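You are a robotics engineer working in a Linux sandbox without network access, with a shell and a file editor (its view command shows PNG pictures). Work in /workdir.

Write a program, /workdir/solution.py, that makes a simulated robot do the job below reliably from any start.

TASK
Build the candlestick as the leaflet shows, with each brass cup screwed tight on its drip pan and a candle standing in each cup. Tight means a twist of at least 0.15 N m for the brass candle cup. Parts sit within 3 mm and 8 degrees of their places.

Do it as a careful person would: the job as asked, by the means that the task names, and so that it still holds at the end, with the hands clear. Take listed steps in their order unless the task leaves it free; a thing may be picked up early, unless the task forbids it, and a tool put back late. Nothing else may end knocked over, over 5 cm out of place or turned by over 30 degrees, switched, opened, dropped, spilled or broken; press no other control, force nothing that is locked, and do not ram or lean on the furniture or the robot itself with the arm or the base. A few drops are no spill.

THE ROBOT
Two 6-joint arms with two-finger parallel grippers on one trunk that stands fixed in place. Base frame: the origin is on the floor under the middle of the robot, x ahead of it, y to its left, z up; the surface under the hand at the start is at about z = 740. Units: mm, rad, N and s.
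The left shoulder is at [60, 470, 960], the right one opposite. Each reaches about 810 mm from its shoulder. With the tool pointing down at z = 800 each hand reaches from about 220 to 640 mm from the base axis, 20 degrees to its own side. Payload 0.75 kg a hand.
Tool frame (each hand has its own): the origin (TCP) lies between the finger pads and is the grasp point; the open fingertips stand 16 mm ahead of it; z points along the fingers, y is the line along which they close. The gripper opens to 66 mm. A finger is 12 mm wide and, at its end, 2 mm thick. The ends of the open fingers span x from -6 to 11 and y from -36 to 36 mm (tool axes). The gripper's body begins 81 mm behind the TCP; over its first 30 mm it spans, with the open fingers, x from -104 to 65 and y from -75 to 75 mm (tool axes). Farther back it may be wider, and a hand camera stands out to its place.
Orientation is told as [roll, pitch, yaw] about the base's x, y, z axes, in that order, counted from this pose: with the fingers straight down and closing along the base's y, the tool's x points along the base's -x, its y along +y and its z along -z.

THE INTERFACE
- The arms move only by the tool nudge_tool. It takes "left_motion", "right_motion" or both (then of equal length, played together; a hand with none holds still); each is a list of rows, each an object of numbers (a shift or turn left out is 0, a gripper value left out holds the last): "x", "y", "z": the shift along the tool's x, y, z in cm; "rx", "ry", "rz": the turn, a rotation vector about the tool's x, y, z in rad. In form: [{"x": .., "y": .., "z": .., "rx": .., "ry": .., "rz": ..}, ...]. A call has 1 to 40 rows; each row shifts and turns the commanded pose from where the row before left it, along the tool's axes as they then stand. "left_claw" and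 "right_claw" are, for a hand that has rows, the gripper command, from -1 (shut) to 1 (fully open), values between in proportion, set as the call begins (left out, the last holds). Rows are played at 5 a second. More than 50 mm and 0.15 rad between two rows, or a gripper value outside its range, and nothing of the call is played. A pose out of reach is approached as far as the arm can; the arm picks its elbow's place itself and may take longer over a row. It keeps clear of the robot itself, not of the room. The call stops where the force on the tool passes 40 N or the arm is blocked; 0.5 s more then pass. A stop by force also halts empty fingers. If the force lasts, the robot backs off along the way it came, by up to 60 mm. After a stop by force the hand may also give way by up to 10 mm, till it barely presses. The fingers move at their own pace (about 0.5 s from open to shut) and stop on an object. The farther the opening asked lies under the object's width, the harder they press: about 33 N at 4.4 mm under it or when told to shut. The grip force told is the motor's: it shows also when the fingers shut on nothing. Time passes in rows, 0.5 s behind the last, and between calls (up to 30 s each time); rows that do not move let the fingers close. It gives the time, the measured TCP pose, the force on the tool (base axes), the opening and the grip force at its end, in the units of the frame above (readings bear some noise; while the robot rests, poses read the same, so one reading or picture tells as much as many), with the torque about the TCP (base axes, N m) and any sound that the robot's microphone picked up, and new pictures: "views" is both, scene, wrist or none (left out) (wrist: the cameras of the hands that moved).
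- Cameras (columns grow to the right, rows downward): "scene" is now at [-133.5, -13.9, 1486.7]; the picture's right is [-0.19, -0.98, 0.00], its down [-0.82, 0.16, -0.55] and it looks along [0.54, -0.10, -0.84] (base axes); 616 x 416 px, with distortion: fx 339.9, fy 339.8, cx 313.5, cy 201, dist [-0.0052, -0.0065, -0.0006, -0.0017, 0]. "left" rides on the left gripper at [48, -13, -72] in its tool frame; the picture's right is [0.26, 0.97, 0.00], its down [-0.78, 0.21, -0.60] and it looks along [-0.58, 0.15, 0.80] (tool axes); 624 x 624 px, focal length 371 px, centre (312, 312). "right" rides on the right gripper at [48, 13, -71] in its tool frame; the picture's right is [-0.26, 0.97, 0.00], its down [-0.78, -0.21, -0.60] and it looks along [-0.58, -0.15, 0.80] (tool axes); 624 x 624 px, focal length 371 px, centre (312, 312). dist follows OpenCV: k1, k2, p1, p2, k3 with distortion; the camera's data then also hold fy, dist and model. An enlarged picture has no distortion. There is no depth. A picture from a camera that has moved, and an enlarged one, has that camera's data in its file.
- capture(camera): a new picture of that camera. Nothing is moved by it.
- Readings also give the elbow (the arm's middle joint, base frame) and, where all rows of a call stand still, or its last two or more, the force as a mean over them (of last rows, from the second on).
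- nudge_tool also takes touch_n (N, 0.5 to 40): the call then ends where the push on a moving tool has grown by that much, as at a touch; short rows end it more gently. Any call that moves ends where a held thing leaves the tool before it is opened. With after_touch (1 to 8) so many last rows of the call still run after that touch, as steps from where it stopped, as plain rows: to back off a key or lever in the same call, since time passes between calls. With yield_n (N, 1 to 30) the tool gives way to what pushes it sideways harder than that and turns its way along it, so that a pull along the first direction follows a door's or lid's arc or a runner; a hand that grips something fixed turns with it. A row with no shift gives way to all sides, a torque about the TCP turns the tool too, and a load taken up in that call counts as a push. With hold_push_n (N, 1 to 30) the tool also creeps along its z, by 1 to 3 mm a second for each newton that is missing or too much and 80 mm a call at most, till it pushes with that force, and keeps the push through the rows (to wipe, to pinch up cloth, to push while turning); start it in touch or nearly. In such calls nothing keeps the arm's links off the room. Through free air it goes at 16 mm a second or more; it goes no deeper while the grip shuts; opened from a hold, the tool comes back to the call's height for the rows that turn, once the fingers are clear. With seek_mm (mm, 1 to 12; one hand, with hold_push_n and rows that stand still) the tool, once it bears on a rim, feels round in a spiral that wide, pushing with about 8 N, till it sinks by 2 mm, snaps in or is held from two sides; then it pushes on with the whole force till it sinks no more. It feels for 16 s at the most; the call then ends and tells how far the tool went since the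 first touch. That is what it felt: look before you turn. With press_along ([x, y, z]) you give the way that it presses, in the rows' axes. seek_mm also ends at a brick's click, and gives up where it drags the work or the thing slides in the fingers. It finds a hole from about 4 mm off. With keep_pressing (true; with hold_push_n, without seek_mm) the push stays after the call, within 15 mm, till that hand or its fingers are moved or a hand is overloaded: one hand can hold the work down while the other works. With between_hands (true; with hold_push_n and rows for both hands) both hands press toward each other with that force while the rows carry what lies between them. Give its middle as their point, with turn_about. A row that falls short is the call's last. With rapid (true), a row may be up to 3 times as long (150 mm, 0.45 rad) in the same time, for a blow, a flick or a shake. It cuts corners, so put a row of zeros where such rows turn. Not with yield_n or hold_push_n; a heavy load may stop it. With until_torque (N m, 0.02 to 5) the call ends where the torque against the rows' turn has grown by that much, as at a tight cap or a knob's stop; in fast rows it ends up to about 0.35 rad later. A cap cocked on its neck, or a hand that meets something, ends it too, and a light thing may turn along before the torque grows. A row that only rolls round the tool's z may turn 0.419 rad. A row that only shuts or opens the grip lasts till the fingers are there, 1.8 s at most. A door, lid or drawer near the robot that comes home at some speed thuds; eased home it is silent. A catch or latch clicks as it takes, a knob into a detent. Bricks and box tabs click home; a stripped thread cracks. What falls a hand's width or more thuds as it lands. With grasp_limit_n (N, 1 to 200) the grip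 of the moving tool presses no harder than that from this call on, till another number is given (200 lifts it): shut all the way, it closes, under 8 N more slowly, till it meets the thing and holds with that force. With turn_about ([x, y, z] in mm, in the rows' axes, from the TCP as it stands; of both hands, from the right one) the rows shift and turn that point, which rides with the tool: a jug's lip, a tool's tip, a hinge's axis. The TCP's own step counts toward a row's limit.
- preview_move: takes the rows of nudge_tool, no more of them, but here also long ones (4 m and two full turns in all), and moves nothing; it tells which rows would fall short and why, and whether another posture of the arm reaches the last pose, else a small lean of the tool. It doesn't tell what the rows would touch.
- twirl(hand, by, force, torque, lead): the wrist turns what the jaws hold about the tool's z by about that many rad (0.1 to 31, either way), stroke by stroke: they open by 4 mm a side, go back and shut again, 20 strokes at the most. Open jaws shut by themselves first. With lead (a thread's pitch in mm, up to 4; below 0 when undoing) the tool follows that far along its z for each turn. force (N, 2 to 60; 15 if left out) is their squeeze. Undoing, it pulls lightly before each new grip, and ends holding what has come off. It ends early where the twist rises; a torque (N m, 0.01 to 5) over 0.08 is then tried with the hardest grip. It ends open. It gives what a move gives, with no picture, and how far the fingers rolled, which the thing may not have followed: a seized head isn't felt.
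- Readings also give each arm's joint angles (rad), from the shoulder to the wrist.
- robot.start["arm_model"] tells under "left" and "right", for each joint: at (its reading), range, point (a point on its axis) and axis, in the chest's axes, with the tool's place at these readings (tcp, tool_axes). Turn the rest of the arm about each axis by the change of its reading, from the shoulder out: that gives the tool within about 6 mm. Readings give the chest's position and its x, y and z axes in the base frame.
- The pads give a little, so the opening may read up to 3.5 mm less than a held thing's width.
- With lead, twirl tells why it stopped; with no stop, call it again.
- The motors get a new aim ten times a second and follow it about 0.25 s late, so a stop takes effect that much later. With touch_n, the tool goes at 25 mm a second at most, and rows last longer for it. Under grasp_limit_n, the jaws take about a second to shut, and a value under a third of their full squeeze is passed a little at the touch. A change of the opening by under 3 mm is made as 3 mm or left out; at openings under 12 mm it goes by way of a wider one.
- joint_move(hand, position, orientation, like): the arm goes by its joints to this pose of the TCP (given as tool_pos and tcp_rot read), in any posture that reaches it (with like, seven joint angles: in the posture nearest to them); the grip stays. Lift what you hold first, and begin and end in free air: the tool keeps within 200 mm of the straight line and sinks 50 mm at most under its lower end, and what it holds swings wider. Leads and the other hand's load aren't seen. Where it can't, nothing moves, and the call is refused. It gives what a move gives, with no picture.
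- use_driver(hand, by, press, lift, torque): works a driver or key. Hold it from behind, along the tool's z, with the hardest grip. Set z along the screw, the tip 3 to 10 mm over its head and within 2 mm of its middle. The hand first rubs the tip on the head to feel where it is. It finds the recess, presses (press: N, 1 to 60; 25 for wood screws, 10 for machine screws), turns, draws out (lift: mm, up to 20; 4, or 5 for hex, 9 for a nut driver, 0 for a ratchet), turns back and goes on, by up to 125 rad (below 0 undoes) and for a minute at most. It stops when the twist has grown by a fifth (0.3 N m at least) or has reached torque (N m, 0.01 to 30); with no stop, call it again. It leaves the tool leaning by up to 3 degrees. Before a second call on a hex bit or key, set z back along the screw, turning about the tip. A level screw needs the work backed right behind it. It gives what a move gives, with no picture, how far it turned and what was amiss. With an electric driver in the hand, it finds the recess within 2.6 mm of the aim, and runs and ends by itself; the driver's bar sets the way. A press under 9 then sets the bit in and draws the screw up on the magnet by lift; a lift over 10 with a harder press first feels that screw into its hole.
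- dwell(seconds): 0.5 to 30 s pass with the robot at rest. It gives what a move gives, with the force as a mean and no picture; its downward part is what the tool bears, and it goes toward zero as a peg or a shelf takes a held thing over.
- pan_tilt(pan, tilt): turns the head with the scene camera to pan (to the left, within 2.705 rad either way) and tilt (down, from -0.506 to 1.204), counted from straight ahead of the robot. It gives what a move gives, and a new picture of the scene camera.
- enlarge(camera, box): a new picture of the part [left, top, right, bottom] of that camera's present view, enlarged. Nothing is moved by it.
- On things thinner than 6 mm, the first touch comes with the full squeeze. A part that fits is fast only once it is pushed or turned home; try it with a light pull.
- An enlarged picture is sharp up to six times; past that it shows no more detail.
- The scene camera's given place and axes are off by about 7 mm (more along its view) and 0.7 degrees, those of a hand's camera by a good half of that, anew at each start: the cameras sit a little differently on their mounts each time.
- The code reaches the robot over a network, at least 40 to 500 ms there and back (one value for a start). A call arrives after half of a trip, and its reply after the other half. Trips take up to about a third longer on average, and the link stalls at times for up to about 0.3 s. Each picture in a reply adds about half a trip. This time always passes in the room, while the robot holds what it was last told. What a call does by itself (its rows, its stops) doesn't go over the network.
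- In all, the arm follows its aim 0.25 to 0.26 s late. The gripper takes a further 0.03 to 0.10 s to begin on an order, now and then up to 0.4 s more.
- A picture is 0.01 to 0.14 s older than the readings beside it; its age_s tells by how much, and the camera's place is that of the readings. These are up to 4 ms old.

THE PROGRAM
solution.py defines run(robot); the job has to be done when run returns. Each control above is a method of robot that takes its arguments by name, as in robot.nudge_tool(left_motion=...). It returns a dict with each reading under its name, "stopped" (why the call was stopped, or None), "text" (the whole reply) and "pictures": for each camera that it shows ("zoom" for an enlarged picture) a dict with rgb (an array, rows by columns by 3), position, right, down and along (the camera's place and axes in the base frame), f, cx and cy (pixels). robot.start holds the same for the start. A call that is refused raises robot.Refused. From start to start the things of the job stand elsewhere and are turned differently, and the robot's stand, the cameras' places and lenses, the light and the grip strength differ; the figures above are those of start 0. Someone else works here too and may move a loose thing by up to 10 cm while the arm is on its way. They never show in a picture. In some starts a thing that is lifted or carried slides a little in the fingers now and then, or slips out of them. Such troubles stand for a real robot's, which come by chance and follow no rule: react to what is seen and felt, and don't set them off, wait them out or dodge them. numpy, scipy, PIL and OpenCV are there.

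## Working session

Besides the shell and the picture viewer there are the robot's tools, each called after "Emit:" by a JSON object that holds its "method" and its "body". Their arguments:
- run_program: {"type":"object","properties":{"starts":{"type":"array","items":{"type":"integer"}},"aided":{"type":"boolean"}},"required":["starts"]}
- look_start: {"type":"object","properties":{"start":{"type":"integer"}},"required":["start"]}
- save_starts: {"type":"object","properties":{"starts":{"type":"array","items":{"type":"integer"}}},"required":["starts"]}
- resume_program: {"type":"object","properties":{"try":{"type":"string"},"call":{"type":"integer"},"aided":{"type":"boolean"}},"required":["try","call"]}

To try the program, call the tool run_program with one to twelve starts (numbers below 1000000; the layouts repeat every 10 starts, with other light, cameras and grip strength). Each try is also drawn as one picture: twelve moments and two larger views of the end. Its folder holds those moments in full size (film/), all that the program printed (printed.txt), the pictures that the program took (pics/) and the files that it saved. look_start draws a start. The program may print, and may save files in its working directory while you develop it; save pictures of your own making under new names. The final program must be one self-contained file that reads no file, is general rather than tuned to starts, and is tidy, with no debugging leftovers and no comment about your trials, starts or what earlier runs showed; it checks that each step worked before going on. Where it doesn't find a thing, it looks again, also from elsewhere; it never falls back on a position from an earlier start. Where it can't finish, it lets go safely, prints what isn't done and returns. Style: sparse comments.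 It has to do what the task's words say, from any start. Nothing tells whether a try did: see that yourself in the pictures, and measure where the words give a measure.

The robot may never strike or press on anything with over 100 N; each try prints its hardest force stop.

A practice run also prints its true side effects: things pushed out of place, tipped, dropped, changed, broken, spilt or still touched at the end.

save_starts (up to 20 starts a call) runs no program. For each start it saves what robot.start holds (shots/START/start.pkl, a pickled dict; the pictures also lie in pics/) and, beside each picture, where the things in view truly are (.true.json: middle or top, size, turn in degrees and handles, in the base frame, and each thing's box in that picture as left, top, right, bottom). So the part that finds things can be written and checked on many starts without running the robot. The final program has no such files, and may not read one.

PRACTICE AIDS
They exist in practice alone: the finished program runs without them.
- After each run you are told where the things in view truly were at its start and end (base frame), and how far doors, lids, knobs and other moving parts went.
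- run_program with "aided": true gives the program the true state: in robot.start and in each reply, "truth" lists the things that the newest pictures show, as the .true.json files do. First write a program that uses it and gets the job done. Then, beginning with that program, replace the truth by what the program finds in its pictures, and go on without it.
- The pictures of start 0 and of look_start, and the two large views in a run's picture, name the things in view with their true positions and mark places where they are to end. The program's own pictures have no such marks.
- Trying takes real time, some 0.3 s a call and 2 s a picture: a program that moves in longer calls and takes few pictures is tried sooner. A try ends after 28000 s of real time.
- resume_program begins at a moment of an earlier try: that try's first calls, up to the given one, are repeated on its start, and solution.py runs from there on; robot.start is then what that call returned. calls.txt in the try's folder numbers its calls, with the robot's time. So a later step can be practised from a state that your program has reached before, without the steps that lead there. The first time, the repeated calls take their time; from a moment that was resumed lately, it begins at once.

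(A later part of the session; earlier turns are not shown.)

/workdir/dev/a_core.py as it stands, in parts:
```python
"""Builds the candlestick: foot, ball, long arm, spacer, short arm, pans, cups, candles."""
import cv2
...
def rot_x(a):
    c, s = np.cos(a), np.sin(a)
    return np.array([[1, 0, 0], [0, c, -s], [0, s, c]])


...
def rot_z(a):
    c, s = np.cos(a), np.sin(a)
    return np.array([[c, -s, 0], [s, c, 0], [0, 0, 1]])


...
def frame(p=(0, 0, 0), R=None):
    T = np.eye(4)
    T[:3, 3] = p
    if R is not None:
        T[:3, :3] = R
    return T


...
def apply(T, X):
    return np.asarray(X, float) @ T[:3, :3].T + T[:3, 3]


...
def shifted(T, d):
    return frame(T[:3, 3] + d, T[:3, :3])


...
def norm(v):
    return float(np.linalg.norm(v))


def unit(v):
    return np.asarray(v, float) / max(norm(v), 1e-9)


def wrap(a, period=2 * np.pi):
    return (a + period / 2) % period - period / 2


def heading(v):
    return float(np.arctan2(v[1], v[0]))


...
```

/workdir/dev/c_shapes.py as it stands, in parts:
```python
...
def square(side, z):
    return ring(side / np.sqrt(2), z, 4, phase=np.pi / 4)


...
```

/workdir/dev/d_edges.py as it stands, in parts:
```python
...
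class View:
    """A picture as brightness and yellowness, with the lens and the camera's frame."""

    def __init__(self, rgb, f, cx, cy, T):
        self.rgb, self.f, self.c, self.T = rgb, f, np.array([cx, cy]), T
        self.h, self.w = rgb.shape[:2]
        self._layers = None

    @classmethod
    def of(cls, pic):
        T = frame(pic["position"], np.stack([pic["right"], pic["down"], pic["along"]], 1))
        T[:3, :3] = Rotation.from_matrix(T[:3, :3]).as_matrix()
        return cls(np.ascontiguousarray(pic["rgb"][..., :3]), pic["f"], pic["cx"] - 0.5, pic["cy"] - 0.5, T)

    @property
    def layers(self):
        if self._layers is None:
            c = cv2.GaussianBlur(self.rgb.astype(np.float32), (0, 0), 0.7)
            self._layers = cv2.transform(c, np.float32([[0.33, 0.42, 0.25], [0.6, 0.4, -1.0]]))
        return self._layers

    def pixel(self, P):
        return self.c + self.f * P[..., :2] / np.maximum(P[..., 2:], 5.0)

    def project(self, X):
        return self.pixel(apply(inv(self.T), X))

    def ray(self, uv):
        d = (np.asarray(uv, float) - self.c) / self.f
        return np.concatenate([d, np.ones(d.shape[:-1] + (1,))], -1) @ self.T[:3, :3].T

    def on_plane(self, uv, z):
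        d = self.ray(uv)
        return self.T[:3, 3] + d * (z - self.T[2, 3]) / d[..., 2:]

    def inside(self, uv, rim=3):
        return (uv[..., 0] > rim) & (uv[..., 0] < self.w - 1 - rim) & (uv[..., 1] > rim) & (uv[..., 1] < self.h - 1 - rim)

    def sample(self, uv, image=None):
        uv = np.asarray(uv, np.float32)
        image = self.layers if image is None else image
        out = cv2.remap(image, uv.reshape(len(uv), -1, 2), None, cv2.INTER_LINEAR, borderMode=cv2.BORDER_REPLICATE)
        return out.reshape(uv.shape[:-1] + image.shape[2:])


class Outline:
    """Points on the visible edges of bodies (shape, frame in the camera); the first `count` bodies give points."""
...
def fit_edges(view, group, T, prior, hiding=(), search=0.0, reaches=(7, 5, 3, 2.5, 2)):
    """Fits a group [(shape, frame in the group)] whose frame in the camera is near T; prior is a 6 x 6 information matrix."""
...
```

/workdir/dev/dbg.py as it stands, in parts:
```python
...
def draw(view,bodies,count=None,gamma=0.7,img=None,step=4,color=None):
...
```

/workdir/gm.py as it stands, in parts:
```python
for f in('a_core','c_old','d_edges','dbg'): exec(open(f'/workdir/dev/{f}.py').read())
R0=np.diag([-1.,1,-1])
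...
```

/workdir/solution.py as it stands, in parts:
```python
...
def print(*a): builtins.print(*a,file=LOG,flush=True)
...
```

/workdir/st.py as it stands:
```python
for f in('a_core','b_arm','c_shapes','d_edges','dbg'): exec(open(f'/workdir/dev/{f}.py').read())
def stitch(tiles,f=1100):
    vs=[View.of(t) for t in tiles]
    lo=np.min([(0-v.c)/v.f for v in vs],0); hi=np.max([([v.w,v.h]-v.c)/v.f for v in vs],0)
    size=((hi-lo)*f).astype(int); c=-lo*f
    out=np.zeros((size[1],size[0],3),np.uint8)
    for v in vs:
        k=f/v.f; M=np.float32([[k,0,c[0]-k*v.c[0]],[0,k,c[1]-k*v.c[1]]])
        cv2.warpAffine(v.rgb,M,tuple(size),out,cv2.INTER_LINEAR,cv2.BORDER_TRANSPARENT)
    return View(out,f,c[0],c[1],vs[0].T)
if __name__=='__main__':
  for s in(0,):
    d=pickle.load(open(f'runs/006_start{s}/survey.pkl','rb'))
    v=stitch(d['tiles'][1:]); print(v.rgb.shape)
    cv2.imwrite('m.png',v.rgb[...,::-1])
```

View /workdir/m.png

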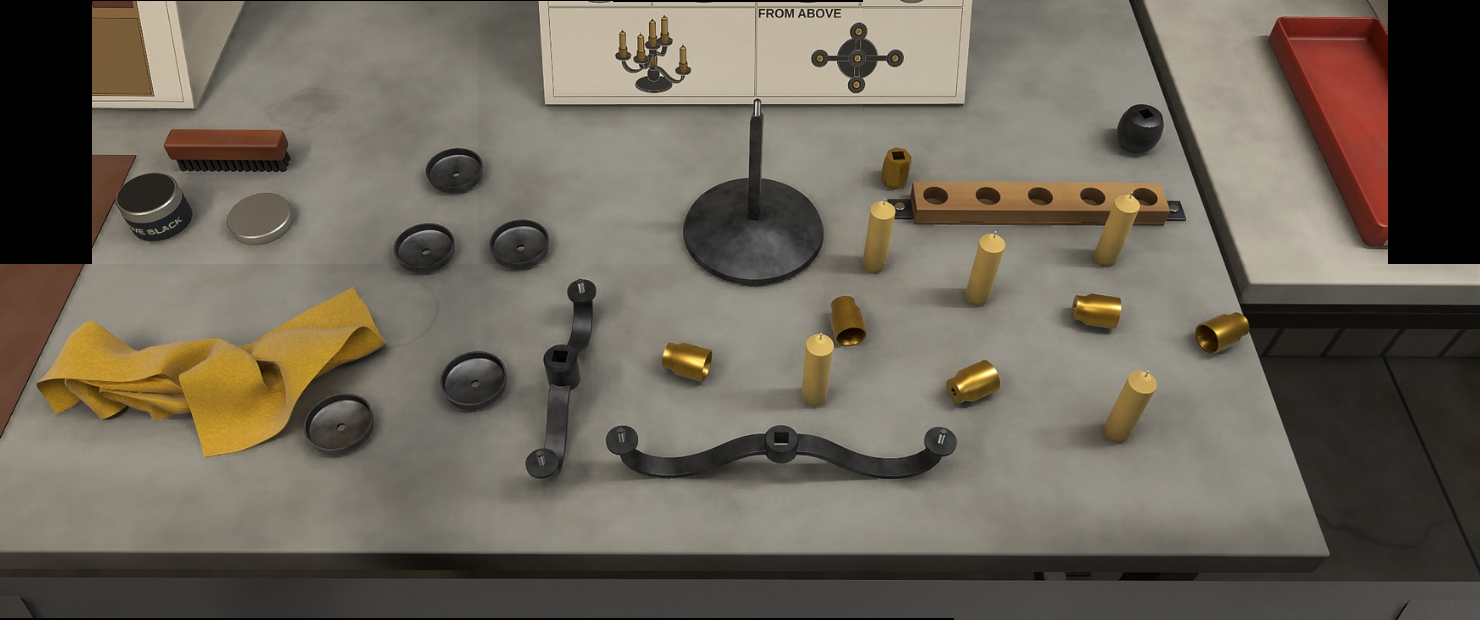

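```bash
cd /workdir && cat > st2.py <<'E'
exec(open('st.py').read().split("if __name__")[0])
ims=[]
for s in range(1,10):
    d=pickle.load(open(f'runs/006_start{s}/survey.pkl','rb'))
    ims.append(cv2.resize(stitch(d['tiles'][1:]).rgb,(800,335),interpolation=cv2.INTER_AREA))
ims.append(ims[0]*0)
cv2.imwrite('m.png',np.vstack([np.hstack(ims[i:i+2]) for i in range(0,10,2)])[...,::-1])
E
python3 st2.py
```

```text
(no output)
```

View /workdir/m.png

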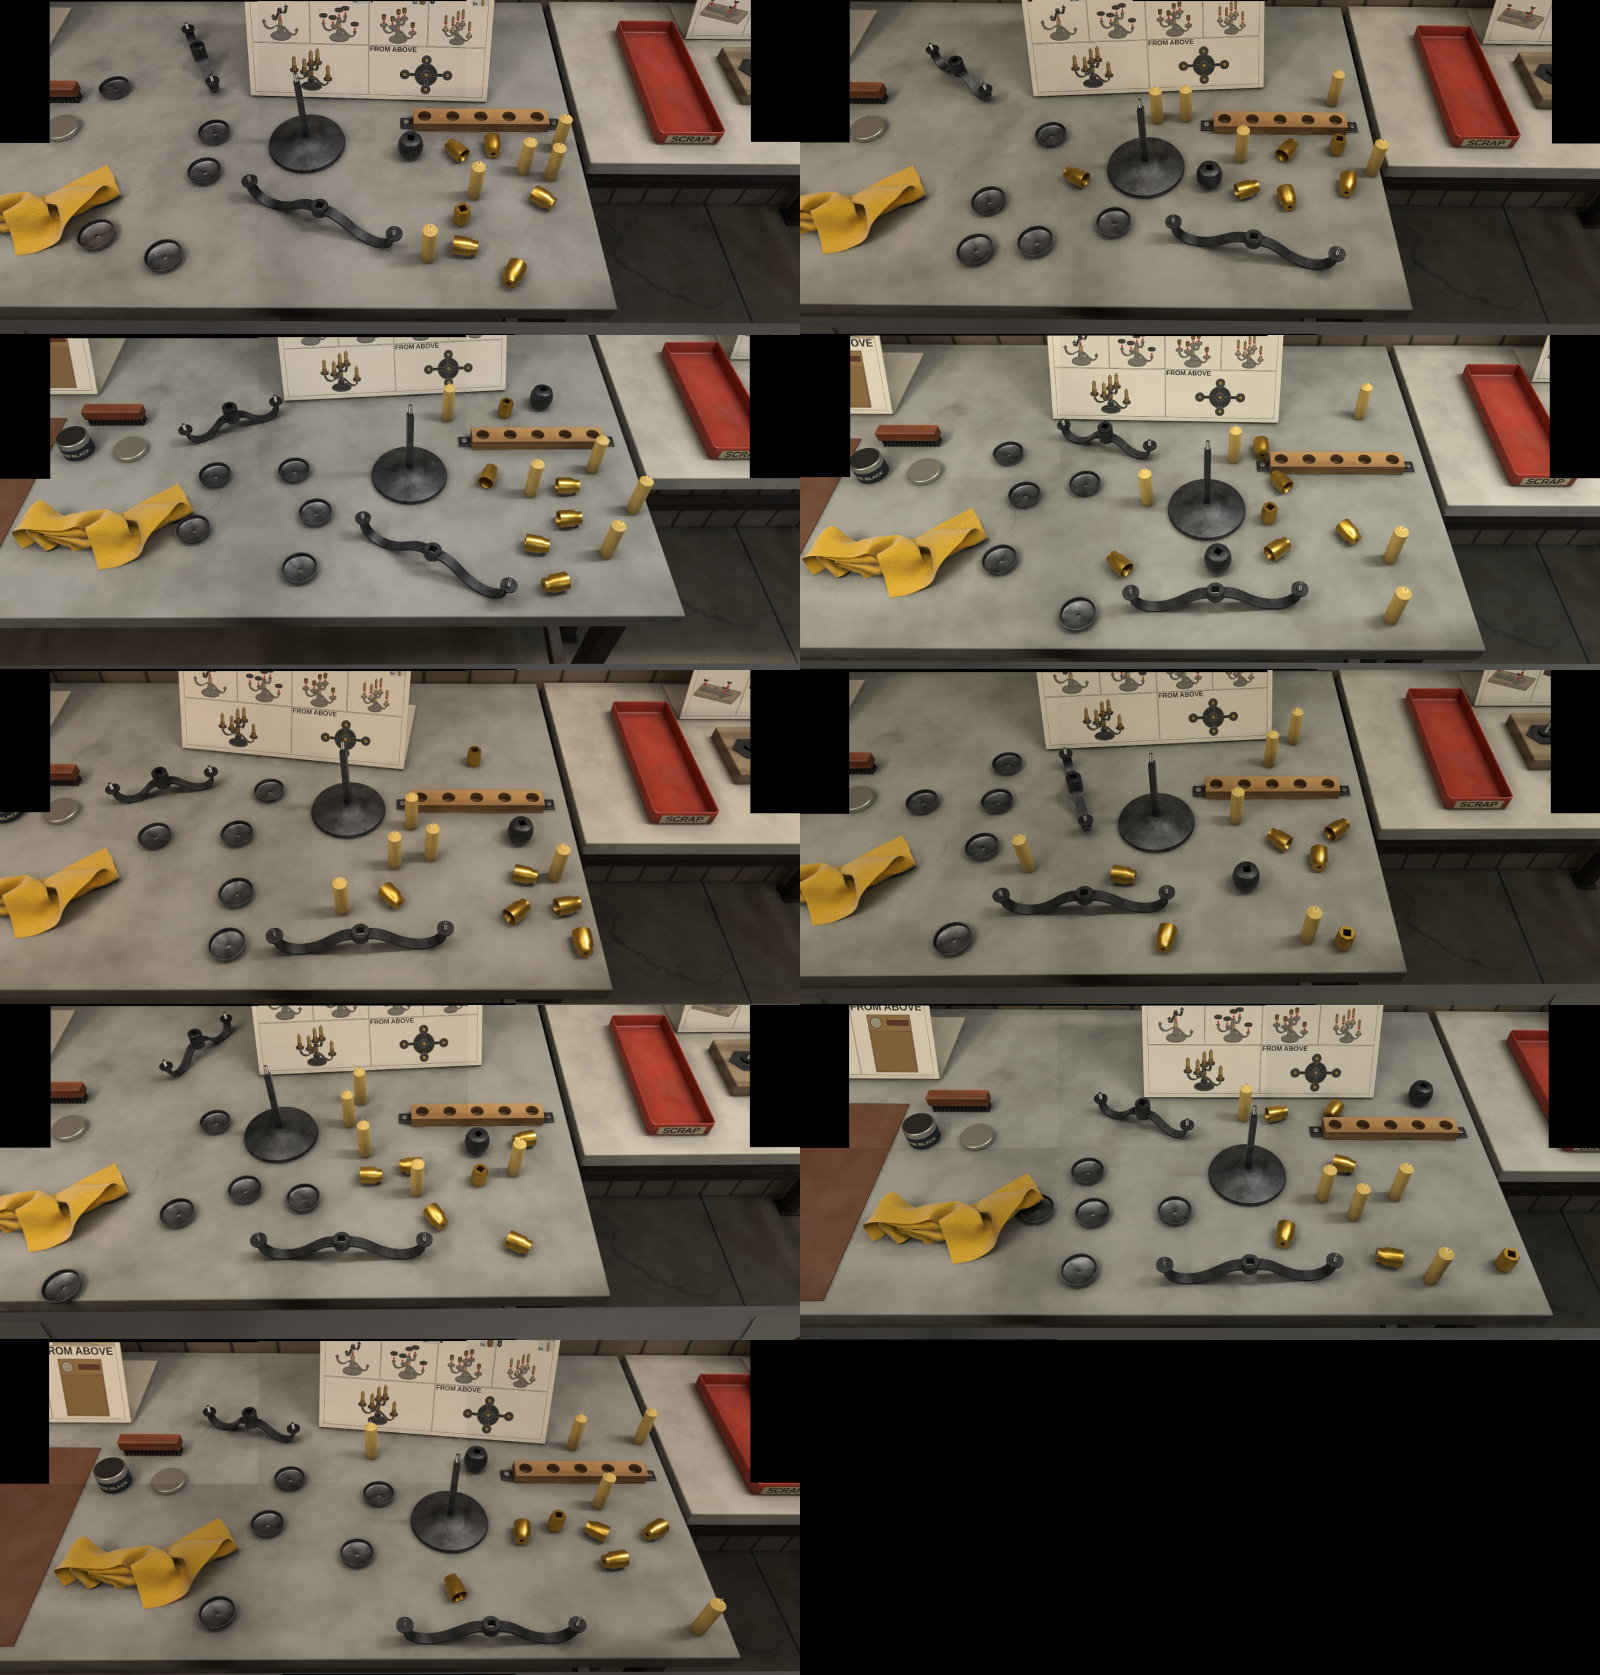

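```bash
cd /workdir && python3 - <<'E'
s=open('dev/d_edges.py').read()
s=s.replace('''    @property
    def layers(self):''','''    @classmethod
    def stitched(cls, pics, f):
        tiles = [cls.of(pic) for pic in pics]
        low = np.min([-v.c / v.f for v in tiles], 0)
        size = ((np.max([([v.w, v.h] - v.c) / v.f for v in tiles], 0) - low) * f).astype(int)
        rgb = np.zeros((size[1], size[0], 3), np.uint8)
        for v in tiles:
            M = np.c_[np.eye(2) * f / v.f, -f * (low + v.c / v.f)]
            cv2.warpAffine(v.rgb, M, tuple(size), rgb, cv2.INTER_LINEAR, cv2.BORDER_TRANSPARENT)
        return cls(rgb, f, *(-low * f), tiles[0].T)

    @property
    def layers(self):''')
s=s.replace('''    def sample(self''','''    def silhouette(self, bodies, scale=1.0, corner=(0, 0), size=None):
        mask = np.zeros(size or (round(self.h * scale), round(self.w * scale)), np.uint8)
        for shape, T in bodies:
            P = apply(T, shape.V)
            uv = np.round(np.clip((self.pixel(P) + 0.5) * scale - 0.5 - corner, -9000, 9000) * 8).astype(np.int32)
            for a, b, stuff in shape.pieces:
                if P[a:b, 2].min() > 5 or stuff == BLACK:
                    cv2.fillConvexPoly(mask, cv2.convexHull(uv[a:b]), 1, cv2.LINE_8, 3)
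        return mask

    def sample(self''')
open('dev/d_edges.py','w').write(s)
E
cat > dev/e_find.py <<'E'

# ---------------------------------------------------------------- finding parts on the table

BENCH = np.array([[190.0, -520.0], [830.0, 620.0]])
UPRIGHT, LYING, UPSIDE_DOWN = range(3)


def on_bench(X, rim=0.0):
    return ((X[..., :2] > BENCH[0] + rim) & (X[..., :2] < BENCH[1] - rim)).all(-1)


def resting(kind, rest, xy=(0, 0), yaw=0.0):
    """Frame of a part that rests on the table with its middle over xy."""
    R = rot_z(yaw) @ (np.eye(3), rot_x(-np.pi / 2), rot_x(np.pi))[rest]
    middle = R @ kind.shape.middle
    z = kind.side - middle[2] if rest == LYING else -(kind.shape.V @ R[2]).min()
    return frame((xy[0] - middle[0], xy[1] - middle[1], TABLE + z), R)


def rest_of(T):
    return UPRIGHT if T[2, 2] > 0.7 else UPSIDE_DOWN if T[2, 2] < -0.7 else LYING


def in_own_axes(T, sigmas):
    """Covariance of a small move of T, given sigmas along and about the axes that T is told in."""
    R = np.kron(np.eye(2), T[:3, :3])
    return R.T @ np.diag(np.square(sigmas)) @ R


class Colours:
    """Maps of how dark, how yellow and how much like the bare table each pixel is."""

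    def __init__(self, view):
        rgb = cv2.GaussianBlur(view.rgb, (0, 0), 0.8).astype(np.float32)
        light, yellow, red = cv2.split(cv2.transform(rgb, np.float32([[0.33, 0.42, 0.25], [0.6, 0.4, -1], [1, -1, 0]])))
        yellow, red = yellow / (light + 10), red / (light + 10)
        uv = np.stack(np.meshgrid(np.arange(0, view.w, 6), np.arange(0, view.h, 6)), -1)
        top = on_bench(view.on_plane(uv, TABLE), 70) & (view.ray(uv)[..., 2] < 0) & (light[::6, ::6] > 45)
        level, tint, flush = np.log(light[::6, ::6] + 1), yellow[::6, ::6], red[::6, ::6]
        top |= top.sum() < 50
        grey = top & (tint < np.percentile(tint[top], 40) + 0.08)
        x, y = uv[..., 0] / view.w - 0.5, uv[..., 1] / view.h - 0.5
        terms = np.stack([x * 0 + 1, x, y, x * x, x * y, y * y], -1)
        base = np.full(level.shape, np.percentile(level[grey], 60))
        for band in (0.3, 0.22, 0.16):
            use = grey & (np.abs(level - base) < band)
            A = terms[use]
            base = terms @ np.linalg.solve(A.T @ A + np.diag([1e-6, 1, 1, 3, 3, 3]), A.T @ level[use])
        self.light = light / cv2.resize(np.exp(base).astype(np.float32), (view.w, view.h))
        yellow, red = yellow - np.median(tint[use]), red - np.median(flush[use])
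        self.yellow = np.clip((yellow - 0.16) / 0.2, 0, 1)
        self.dark = np.clip((0.86 - self.light) / 0.25, 0, 1) * (1 - self.yellow)
        self.coloured = (yellow > 0.2) | (np.abs(red) > 0.13)
        self.bare = ~self.coloured & (self.light > 0.62) & (self.light < 1.24)

    def of(self, kind):
        return self.dark if kind.shape.stuff == IRON else self.yellow


def yaws_of(kind, rest):
    period = 2 * np.pi if rest == LYING else np.pi if kind.symmetry == 2 else 0
    steps = period * max(kind.shape.radius, 25) / 15
    return np.linspace(0, period, int(steps) + 1, endpoint=False)


def proposals(view, colour, kind, rests, taken, region):
    """Places where the part's silhouette fits the colour map: (score, frame), best first."""
    height = view.T[2, 3] - TABLE
    cell, scale = max(0.15 * height, 25.0), min(1.0, 0.55 * height / view.f)
    small = cv2.resize(colour * (1 - 0.6 * taken), None, fx=scale, fy=scale, interpolation=cv2.INTER_AREA)
    pad = 200
    small = cv2.copyMakeBorder(small, pad, pad, pad, pad, cv2.BORDER_CONSTANT)
    to_small = lambda X: (view.project(X) + 0.5) * scale - 0.5
    camera, found = inv(view.T), []
    for x in np.arange(region[0][0], region[1][0], cell) + cell / 2:
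        for y in np.arange(region[0][1], region[1][1], cell) + cell / 2:
            for rest in rests:
                middle = apply(resting(kind, rest, (x, y)), kind.shape.middle)
                depth = apply(camera, middle)[2]
                if depth < 60 or not view.inside(view.project(middle), -20):
                    continue
                at = to_small(middle)
                reach = np.ceil(np.abs(to_small(middle + square(cell + 8, 0)) - at).max(0)).astype(int)
                half = int(1.25 * kind.shape.radius * view.f * scale / depth) + 4
                corner = np.round(at).astype(int) - half
                low, high = corner - reach + pad, corner + reach + 2 * half + 1 + pad
                window = small[max(low[1], 0):high[1], max(low[0], 0):high[0]]
                if window.shape != tuple(high - low)[::-1] or window.sum() < 25:
                    continue
                for yaw in yaws_of(kind, rest):
                    T = resting(kind, rest, (x, y), yaw)
                    mask = view.silhouette([(kind.shape, camera @ T)], scale, corner, (2 * half + 1,) * 2)
                    if window.sum() < 0.4 * mask.sum():
                        break
                    rim = cv2.dilate(mask, np.ones((5, 5), np.uint8)) - mask
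                    score = cv2.matchTemplate(window, np.float32(mask / mask.sum() - rim / rim.sum()), cv2.TM_CCORR)
                    for j, i in np.argwhere((score > 0.27) & (score == cv2.dilate(score, np.ones((7, 7), np.uint8)))):
                        X = view.on_plane((at + (i, j) - reach + 0.5) / scale - 0.5, middle[2])
                        if np.abs(X - middle).max() < cell / 2 + 6:
                            found.append((float(score[j, i]), shifted(T, X - middle)))
    kept = []
    for score, T in sorted(found, key=lambda f: -f[0]):
        near = [K for _, K in kept if norm(apply(K, kind.shape.middle) - apply(T, kind.shape.middle)) < 14]
        if len(near) < 4 and not any(np.trace(K[:3, :3].T @ T[:3, :3]) > 2.97 for K in near):
            kept.append((score, T))
    return kept


def overlapping(view, shape, T, bodies):
    """Those of the bodies (in the camera's frame) that may touch the shape's outline in the picture."""
    P = apply(T, shape.middle)
    kept = []
    for other, F in bodies:
        Q = apply(F, other.middle)
        apart = np.arccos(np.clip(unit(P) @ unit(Q), -1, 1))
        if apart < 1.15 * (shape.radius / norm(P) + other.radius / norm(Q)) + 0.08 or other.stuff == BLACK:
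            kept.append((other, F))
    return kept


def spheres_at(kind, T):
    return np.c_[apply(T, kind.spheres[:, :3]), kind.spheres[:, 3]]


def gap(A, B):
    """Smallest distance between two sets of spheres."""
    if not len(A) or not len(B):
        return 1e3
    return float((np.linalg.norm(A[:, None, :3] - B[:, :3], axis=2) - A[:, 3:] - B[:, 3]).min())


class Sighting:
    """A proposal fitted to the edges; merit weighs edges met and colour covered."""

    def __init__(self, view, colour, kind, T, bodies):
        camera = inv(view.T)
        hiding = overlapping(view, kind.shape, camera @ T, bodies)
        prior = np.linalg.inv(in_own_axes(T, (5, 5, 1.5, 0.01, 0.01, 0.25 if len(yaws_of(kind, rest_of(T))) > 1 or kind.symmetry else 0.01)))
        spins = np.arange(4) * np.pi / 8 if kind.symmetry == 4 and rest_of(T) != LYING else (0,)
        reach = max(4.0, 6 * view.f / norm(apply(camera, T[:3, 3])))
        fits = [fit_edges(view, [(kind.shape, np.eye(4))], camera @ T @ frame(R=rot_z(spin)), prior, hiding,
                          reaches=(reach, 0.7 * reach, 3, 2, 2)) for spin in spins]
        self.kind, self.fit = kind, max(fits, key=lambda f: f.share)
        self.T = view.T @ self.fit.T
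        line = Outline(view, [(kind.shape, self.fit.T)] + hiding, 1, 3)
        shown = (line.owner[line.label] == 0) & (line.label >= 0)
        self.fill = float(colour[shown].mean()) if shown.any() else 0.0
        self.seen = shown.sum() / max(view.silhouette([(kind.shape, self.fit.T)]).sum(), 1)
        self.merit = self.fit.share * min(1.0, self.fill / 0.75) * min(1.0, self.seen / 0.7) ** 0.5


def detect(view, wanted, known, hiding=(), region=BENCH, colours=None):
    """Finds the wanted parts {kind: (how many, rests)} beside the known ones [(kind, frame)]."""
    colours = colours or Colours(view)
    camera, known, found = inv(view.T), list(known), []
    bodies = lambda: [(kind.shape, camera @ T) for kind, T in known] + list(hiding)
    missing = lambda kind: wanted[kind][0] - sum(s.kind is kind for s in found)
    free = lambda kind, T: all(gap(spheres_at(kind, T), spheres_at(*k)) > -7 for k in known)
    for least in (0.72, 0.55):
        taken, sightings = view.silhouette(bodies()).astype(np.float32), []
        for kind, (_, rests) in wanted.items():
            if missing(kind):
                places = [T for _, T in proposals(view, colours.of(kind), kind, rests, taken, region) if free(kind, T)]
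                tries = (missing(kind) + 3) * min(4, sum(len(yaws_of(kind, rest)) for rest in rests))
                sightings += [Sighting(view, colours.of(kind), kind, T, bodies()) for T in places[:tries]]
        for s in sorted(sightings, key=lambda s: -s.merit):
            if s.merit > least and missing(s.kind) and free(s.kind, s.T):
                found.append(s)
                known.append((s.kind, s.T))
    return found
E
cat > td.py <<'E'
for f in('a_core','b_arm','c_shapes','d_edges','e_find','dbg'): exec(open(f'/workdir/dev/{f}.py').read())
import time
ims=[]
for s in map(int,sys.argv[1:]):
    d=pickle.load(open(f'runs/006_start{s}/survey.pkl','rb'))
    v=View.stitched(d['tiles'][1:],1100); t0=time.time()
    F=detect(v,{k:(k.count,(LYING,) if k is CUP else (UPRIGHT,)) for k in KINDS},[])
    print(s,len(F),round(time.time()-t0,1))
    out=[]
    for f in F:
        m=apply(f.T,f.kind.shape.middle); ts=[t for t in d['truth'] if f.kind.name.split()[0] in t['name'].replace('candle cup','cup').replace('candle arm','arm').replace('candlestick','')]
        t=min(ts,key=lambda t:norm(np.array(t['centre'])-m)) if ts else None
        e=norm(np.array(t['centre'])-m) if t else -1
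        dy=np.degrees(wrap(heading(f.T[:3,0])-np.radians(t['yaw']),2*np.pi/f.kind.symmetry)) if f.kind.symmetry and t else None
        out.append(f"{f.kind.name[:3]} {f.merit:.2f}"+(f" e{e:.0f}" if f.kind is not CUP else '')+(f" y{dy:.0f}" if dy is not None else ''))
    print(' | '.join(out))
    ims.append(draw(v,[(f.kind.shape,f.fit.T) for f in F],gamma=1,step=2))
    pickle.dump([(f.kind.name,f.T) for f in F],open(f'/tmp/det{s}.pkl','wb'))
cv2.imwrite('m.png',np.vstack([i[:600,:1440] for i in ims[:3]])[...,::-1])
E
python3 td.py 0 7 8
```

```text
0 14 12.5
can 0.95 e30 | can 0.95 e21 | cup 0.94 | can 0.94 e27 | can 0.90 e28 | spa 0.90 e36 y1 | can 0.86 e24 | bal 0.86 e35 y4 | cup 0.82 | cup 0.78 | cup 0.76 | cup 0.70 | sho 0.67 e30 y-0 | lon 0.59 e23 y-0
7 17 7.1
spa 1.00 e31 y2 | cup 1.00 | cup 1.00 | cup 1.00 | can 1.00 e30 | can 0.98 e31 | can 0.97 e31 | foo 0.96 e29 y3 | can 0.95 e30 | can 0.92 e32 | sho 0.90 e30 y1 | lon 0.88 e29 y0 | cup 0.83 | cup 0.88 | pan 0.62 e25 | pan 0.58 e26 | pan 0.56 e27
8 19 7.3
cup 1.00 | cup 0.98 | can 0.98 e10 | can 0.97 e10 | can 0.96 e10 | spa 0.96 e12 y-1 | lon 0.95 e8 y-0 | sho 0.95 e10 y-0 | foo 0.95 e9 y-1 | bal 0.94 e13 y1 | can 0.93 e11 | cup 0.93 | can 0.93 e10 | cup 0.89 | cup 0.76 | pan 0.62 e9 | pan 0.62 e10 | pan 0.59 e9 | pan 0.59 e10
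```

```bash
cd /workdir && python3 - <<'E'
s=open('dev/e_find.py').read()
old=s[s.index("        prior = np.linalg.inv(in_own_axes(T, (5"):s.index("        spins =")]
new='''        turning = 0.25 if kind.symmetry or rest_of(T) == LYING else 0.01
        sight = np.r_[T[:3, :3].T @ (T[:3, 3] - view.T[:3, 3]) * 0.02, 0, 0, 0]
        prior = np.linalg.inv(in_own_axes(T, (5, 5, 1.5, 0.012, 0.012, turning)) + np.outer(sight, sight))
'''
s=s.replace(old,new)
s=s.replace('''        self.T = view.T @ self.fit.T
''','''        T = view.T @ self.fit.T
        rest = rest_of(T)
        middle = apply(resting(kind, rest), kind.shape.middle)
        xy = view.on_plane(view.project(apply(T, kind.shape.middle)), middle[2])
        self.T = resting(kind, rest, xy, heading(T[:3, 0]))
''')
open('dev/e_find.py','w').write(s)
s=open('td.py').read()
s=s.replace('{f.merit:.2f}"','{f.fit.share:.2f}/{f.fill:.2f}"')
open('td.py','w').write(s)
E
sed -i 's/for least in (0.72, 0.55)/for least in (0.72, 0.35)/' dev/e_find.py; python3 td.py 0 7 8
```

```text
0 16 7.0
cup 1.00/0.96 | cup 1.00/0.94 | cup 1.00/0.93 | can 0.98/0.92 e27 | bal 0.97/0.98 e36 y3 | can 0.97/0.92 e30 | can 0.97/0.92 e21 | spa 0.95/0.93 e36 y1 | sho 0.95/0.97 e30 y-0 | lon 0.95/0.98 e23 y-0 | can 0.94/0.94 e29 | foo 0.93/0.96 e36 y12 | can 0.93/0.92 e25 | cup 0.90/0.95 | cup 0.88/0.97 | pan 0.38/0.97 e40
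7 20 7.3
spa 1.00/0.92 e31 y1 | cup 1.00/0.93 | cup 1.00/0.94 | cup 1.00/0.90 | can 1.00/0.92 e29 | can 0.98/0.91 e31 | can 0.98/0.91 e30 | foo 0.96/0.98 e28 y4 | can 0.95/0.91 e30 | can 0.93/0.91 e32 | sho 0.93/0.96 e31 y1 | lon 0.88/0.98 e28 y0 | cup 0.81/0.92 | cup 1.00/0.94 | pan 0.70/0.94 e26 | pan 0.69/0.89 e25 | pan 0.64/0.89 e27 | pan 0.49/0.96 e28 | bal 0.45/0.86 e301 y35 | pan 0.42/0.89 e21
8 20 7.3
cup 1.00/0.95 | cup 0.98/0.94 | can 0.98/0.92 e10 | spa 0.97/0.93 e12 y-1 | foo 0.97/0.92 e9 y-1 | can 0.97/0.90 e10 | can 0.97/0.90 e11 | lon 0.96/0.98 e8 y-0 | sho 0.96/0.96 e10 y-0 | cup 0.93/0.94 | bal 0.93/0.98 e13 y1 | can 0.92/0.91 e11 | can 0.91/0.92 e10 | cup 0.89/0.94 | pan 0.75/0.86 e9 | cup 0.83/0.96 | pan 0.69/0.92 e10 | pan 0.69/0.86 e10 | pan 0.69/0.78 e10 | pan 0.39/0.79 e318
```

View /workdir/m.png

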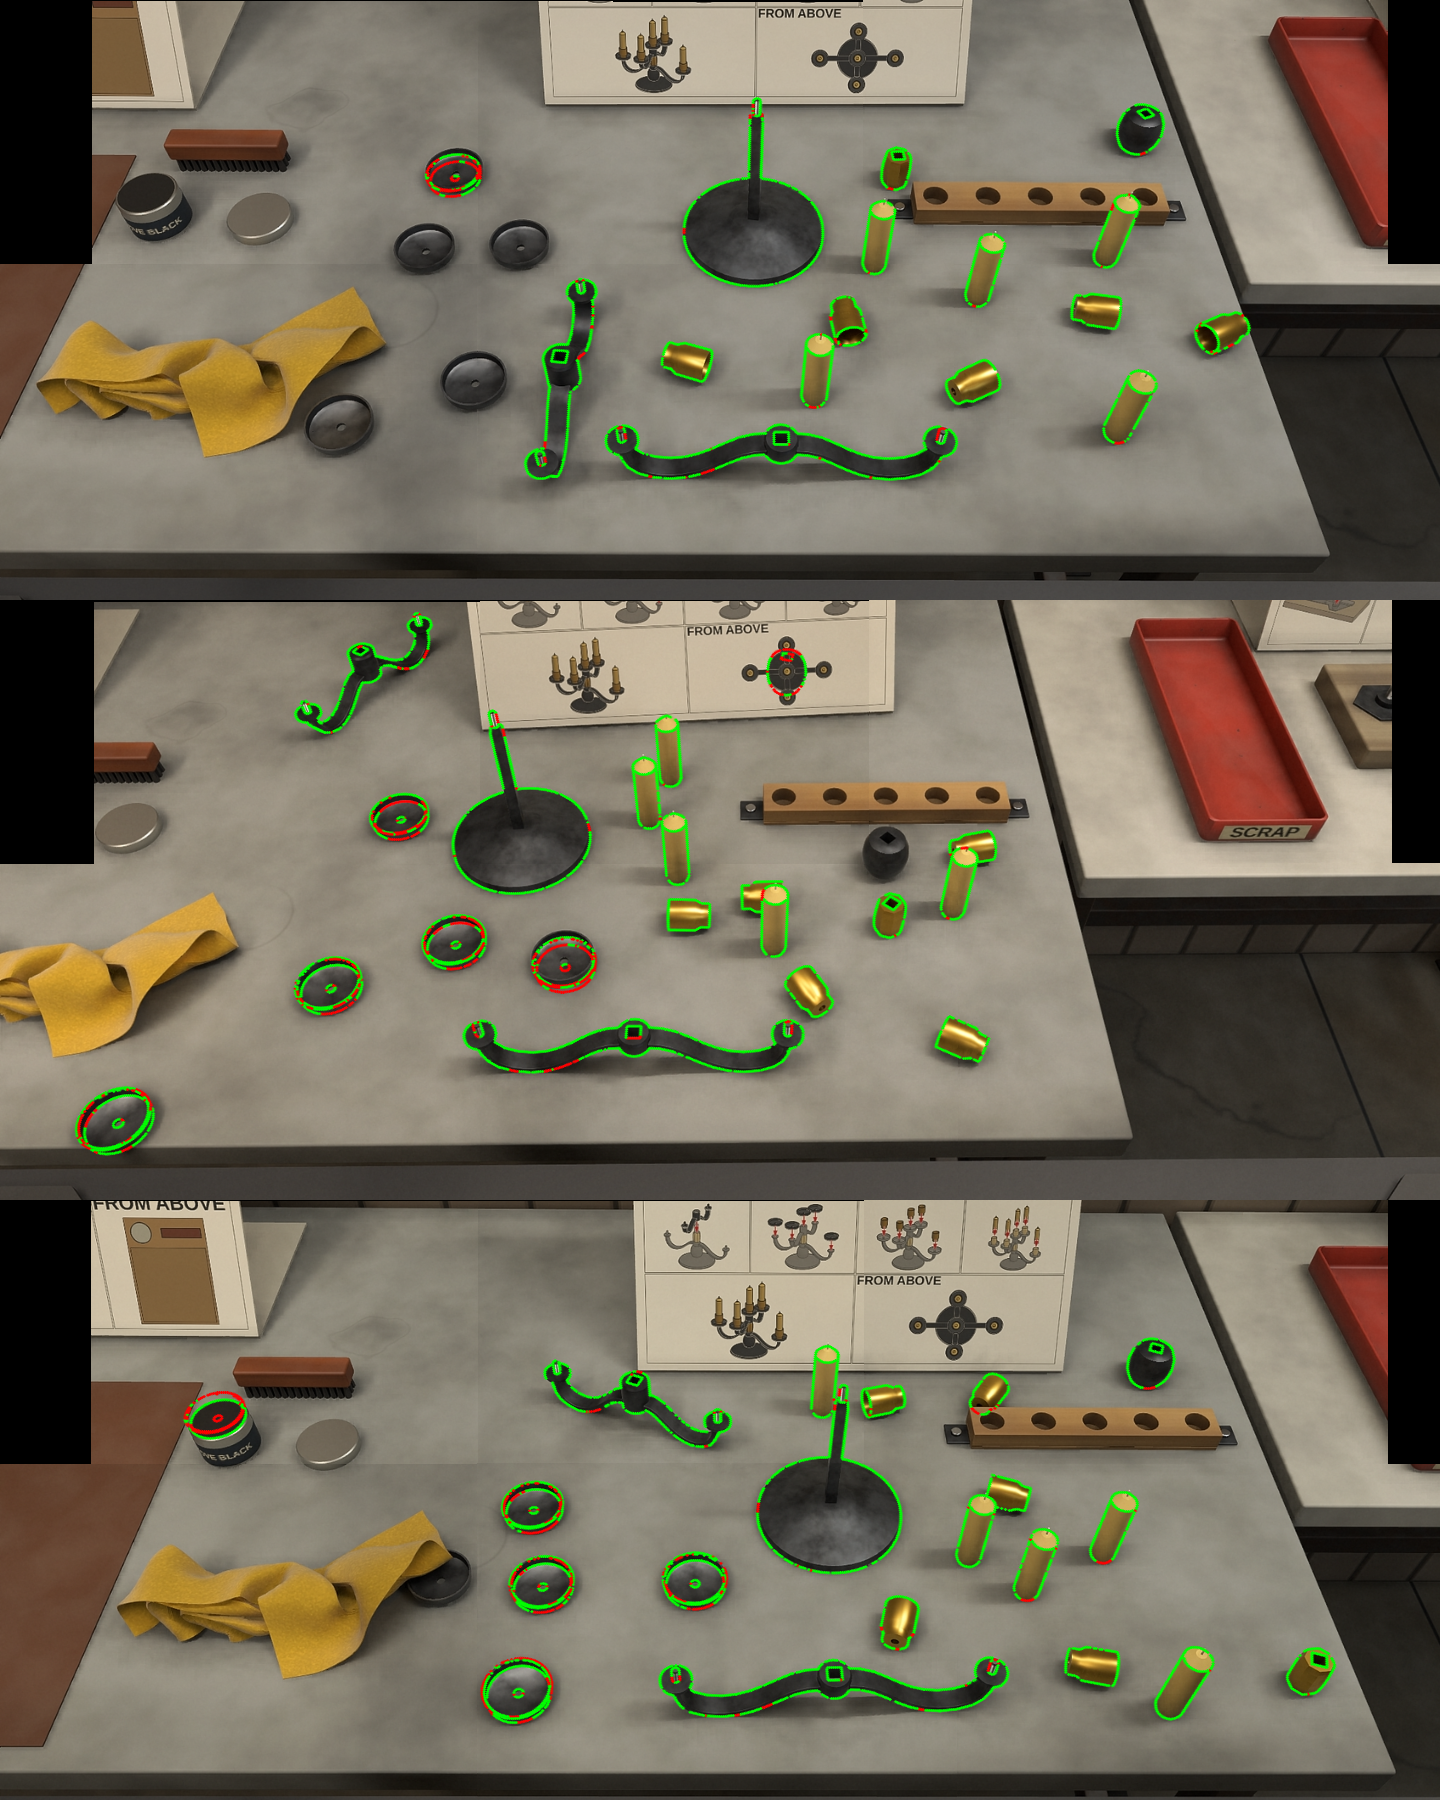

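```bash
cd /workdir && cat > tp.py <<'E'
for f in('a_core','b_arm','c_shapes','d_edges','e_find','dbg'): exec(open(f'/workdir/dev/{f}.py').read())
rows=[]
for s,pts in((0,[(424,247),(474,380),(339,424)]),(7,[(563,360),(115,520)]),(8,[(440,378)])):
    d=pickle.load(open(f'runs/006_start{s}/survey.pkl','rb'))
    v=View.stitched(d['tiles'][1:],1100); c=Colours(v)
    for x,y in pts:
        a=v.rgb[y-45:y+45,x-45:x+45]; b=np.dstack([np.clip(c.light[y-45:y+45,x-45:x+45]*10,0,12).astype(np.uint8)*20]*3)
        rows.append(np.vstack([cv2.resize(a,None,fx=3,fy=3,interpolation=cv2.INTER_CUBIC),cv2.resize(cv2.applyColorMap(b,cv2.COLORMAP_JET)[...,::-1],None,fx=3,fy=3,interpolation=0)]))
        print(c.light[y-36:y+44:2,x].round(1))
cv2.imwrite('m.png',np.hstack(rows)[...,::-1])
E
python3 tp.py
```

```text
[1.  1.  1.  1.  1.  1.  0.7 0.3 0.2 0.4 1.1 0.9 0.7 0.7 0.6 0.5 0.4 0.4 0.4 0.2 0.5 0.7 0.3 0.3 0.3 0.3 0.3 0.3 0.3 0.3 0.3 0.3 0.6 0.7 0.8 0.8 0.8 0.8 0.8 0.9]
[0.9 0.9 0.9 0.8 0.4 0.2 0.2 0.5 1.  1.  0.9 0.9 0.8 0.7 0.7 0.6 0.6 0.5 0.3 0.4 0.6 0.6 0.4 0.4 0.4 0.3 0.3 0.3 0.3 0.3 0.4 0.3 0.3 0.3 0.6 0.7 0.8 0.8 0.8 0.8]
[0.5 0.5 0.5 0.5 0.2 0.2 0.4 0.8 0.9 0.9 0.9 0.9 0.8 0.8 0.7 0.7 0.6 0.5 0.3 0.5 0.7 0.6 0.4 0.4 0.4 0.4 0.4 0.4 0.4 0.4 0.5 0.4 0.3 0.4 0.5 0.7 0.8 0.9 0.9 0.9]
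[1.  1.  1.  0.6 0.2 0.1 0.3 0.9 1.  0.8 0.7 0.7 0.6 0.5 0.5 0.4 0.4 0.3 0.6 0.6 0.5 0.4 0.4 0.4 0.4 0.4 0.4 0.4 0.4 0.3 0.3 0.4 0.6 0.8 0.8 0.8 0.9 0.9 0.9 0.9]
[1.  1.  0.9 0.5 0.2 0.2 0.4 0.9 1.  0.9 0.9 0.8 0.7 0.7 0.6 0.6 0.5 0.5 0.4 0.2 0.3 0.5 0.5 0.4 0.4 0.4 0.4 0.3 0.3 0.3 0.3 0.4 0.3 0.2 0.2 0.3 0.3 0.3 0.3 0.3]
[0.9 0.9 0.7 0.7 0.7 0.7 0.7 0.7 0.7 0.7 0.6 0.5 0.2 0.1 0.1 0.1 0.1 0.1 0.2 0.4 0.4 0.4 0.4 0.3 0.3 0.3 0.3 0.3 0.4 0.4 0.3 0.3 0.3 0.6 0.7 0.7 0.8 0.8 0.8 0.9]
```

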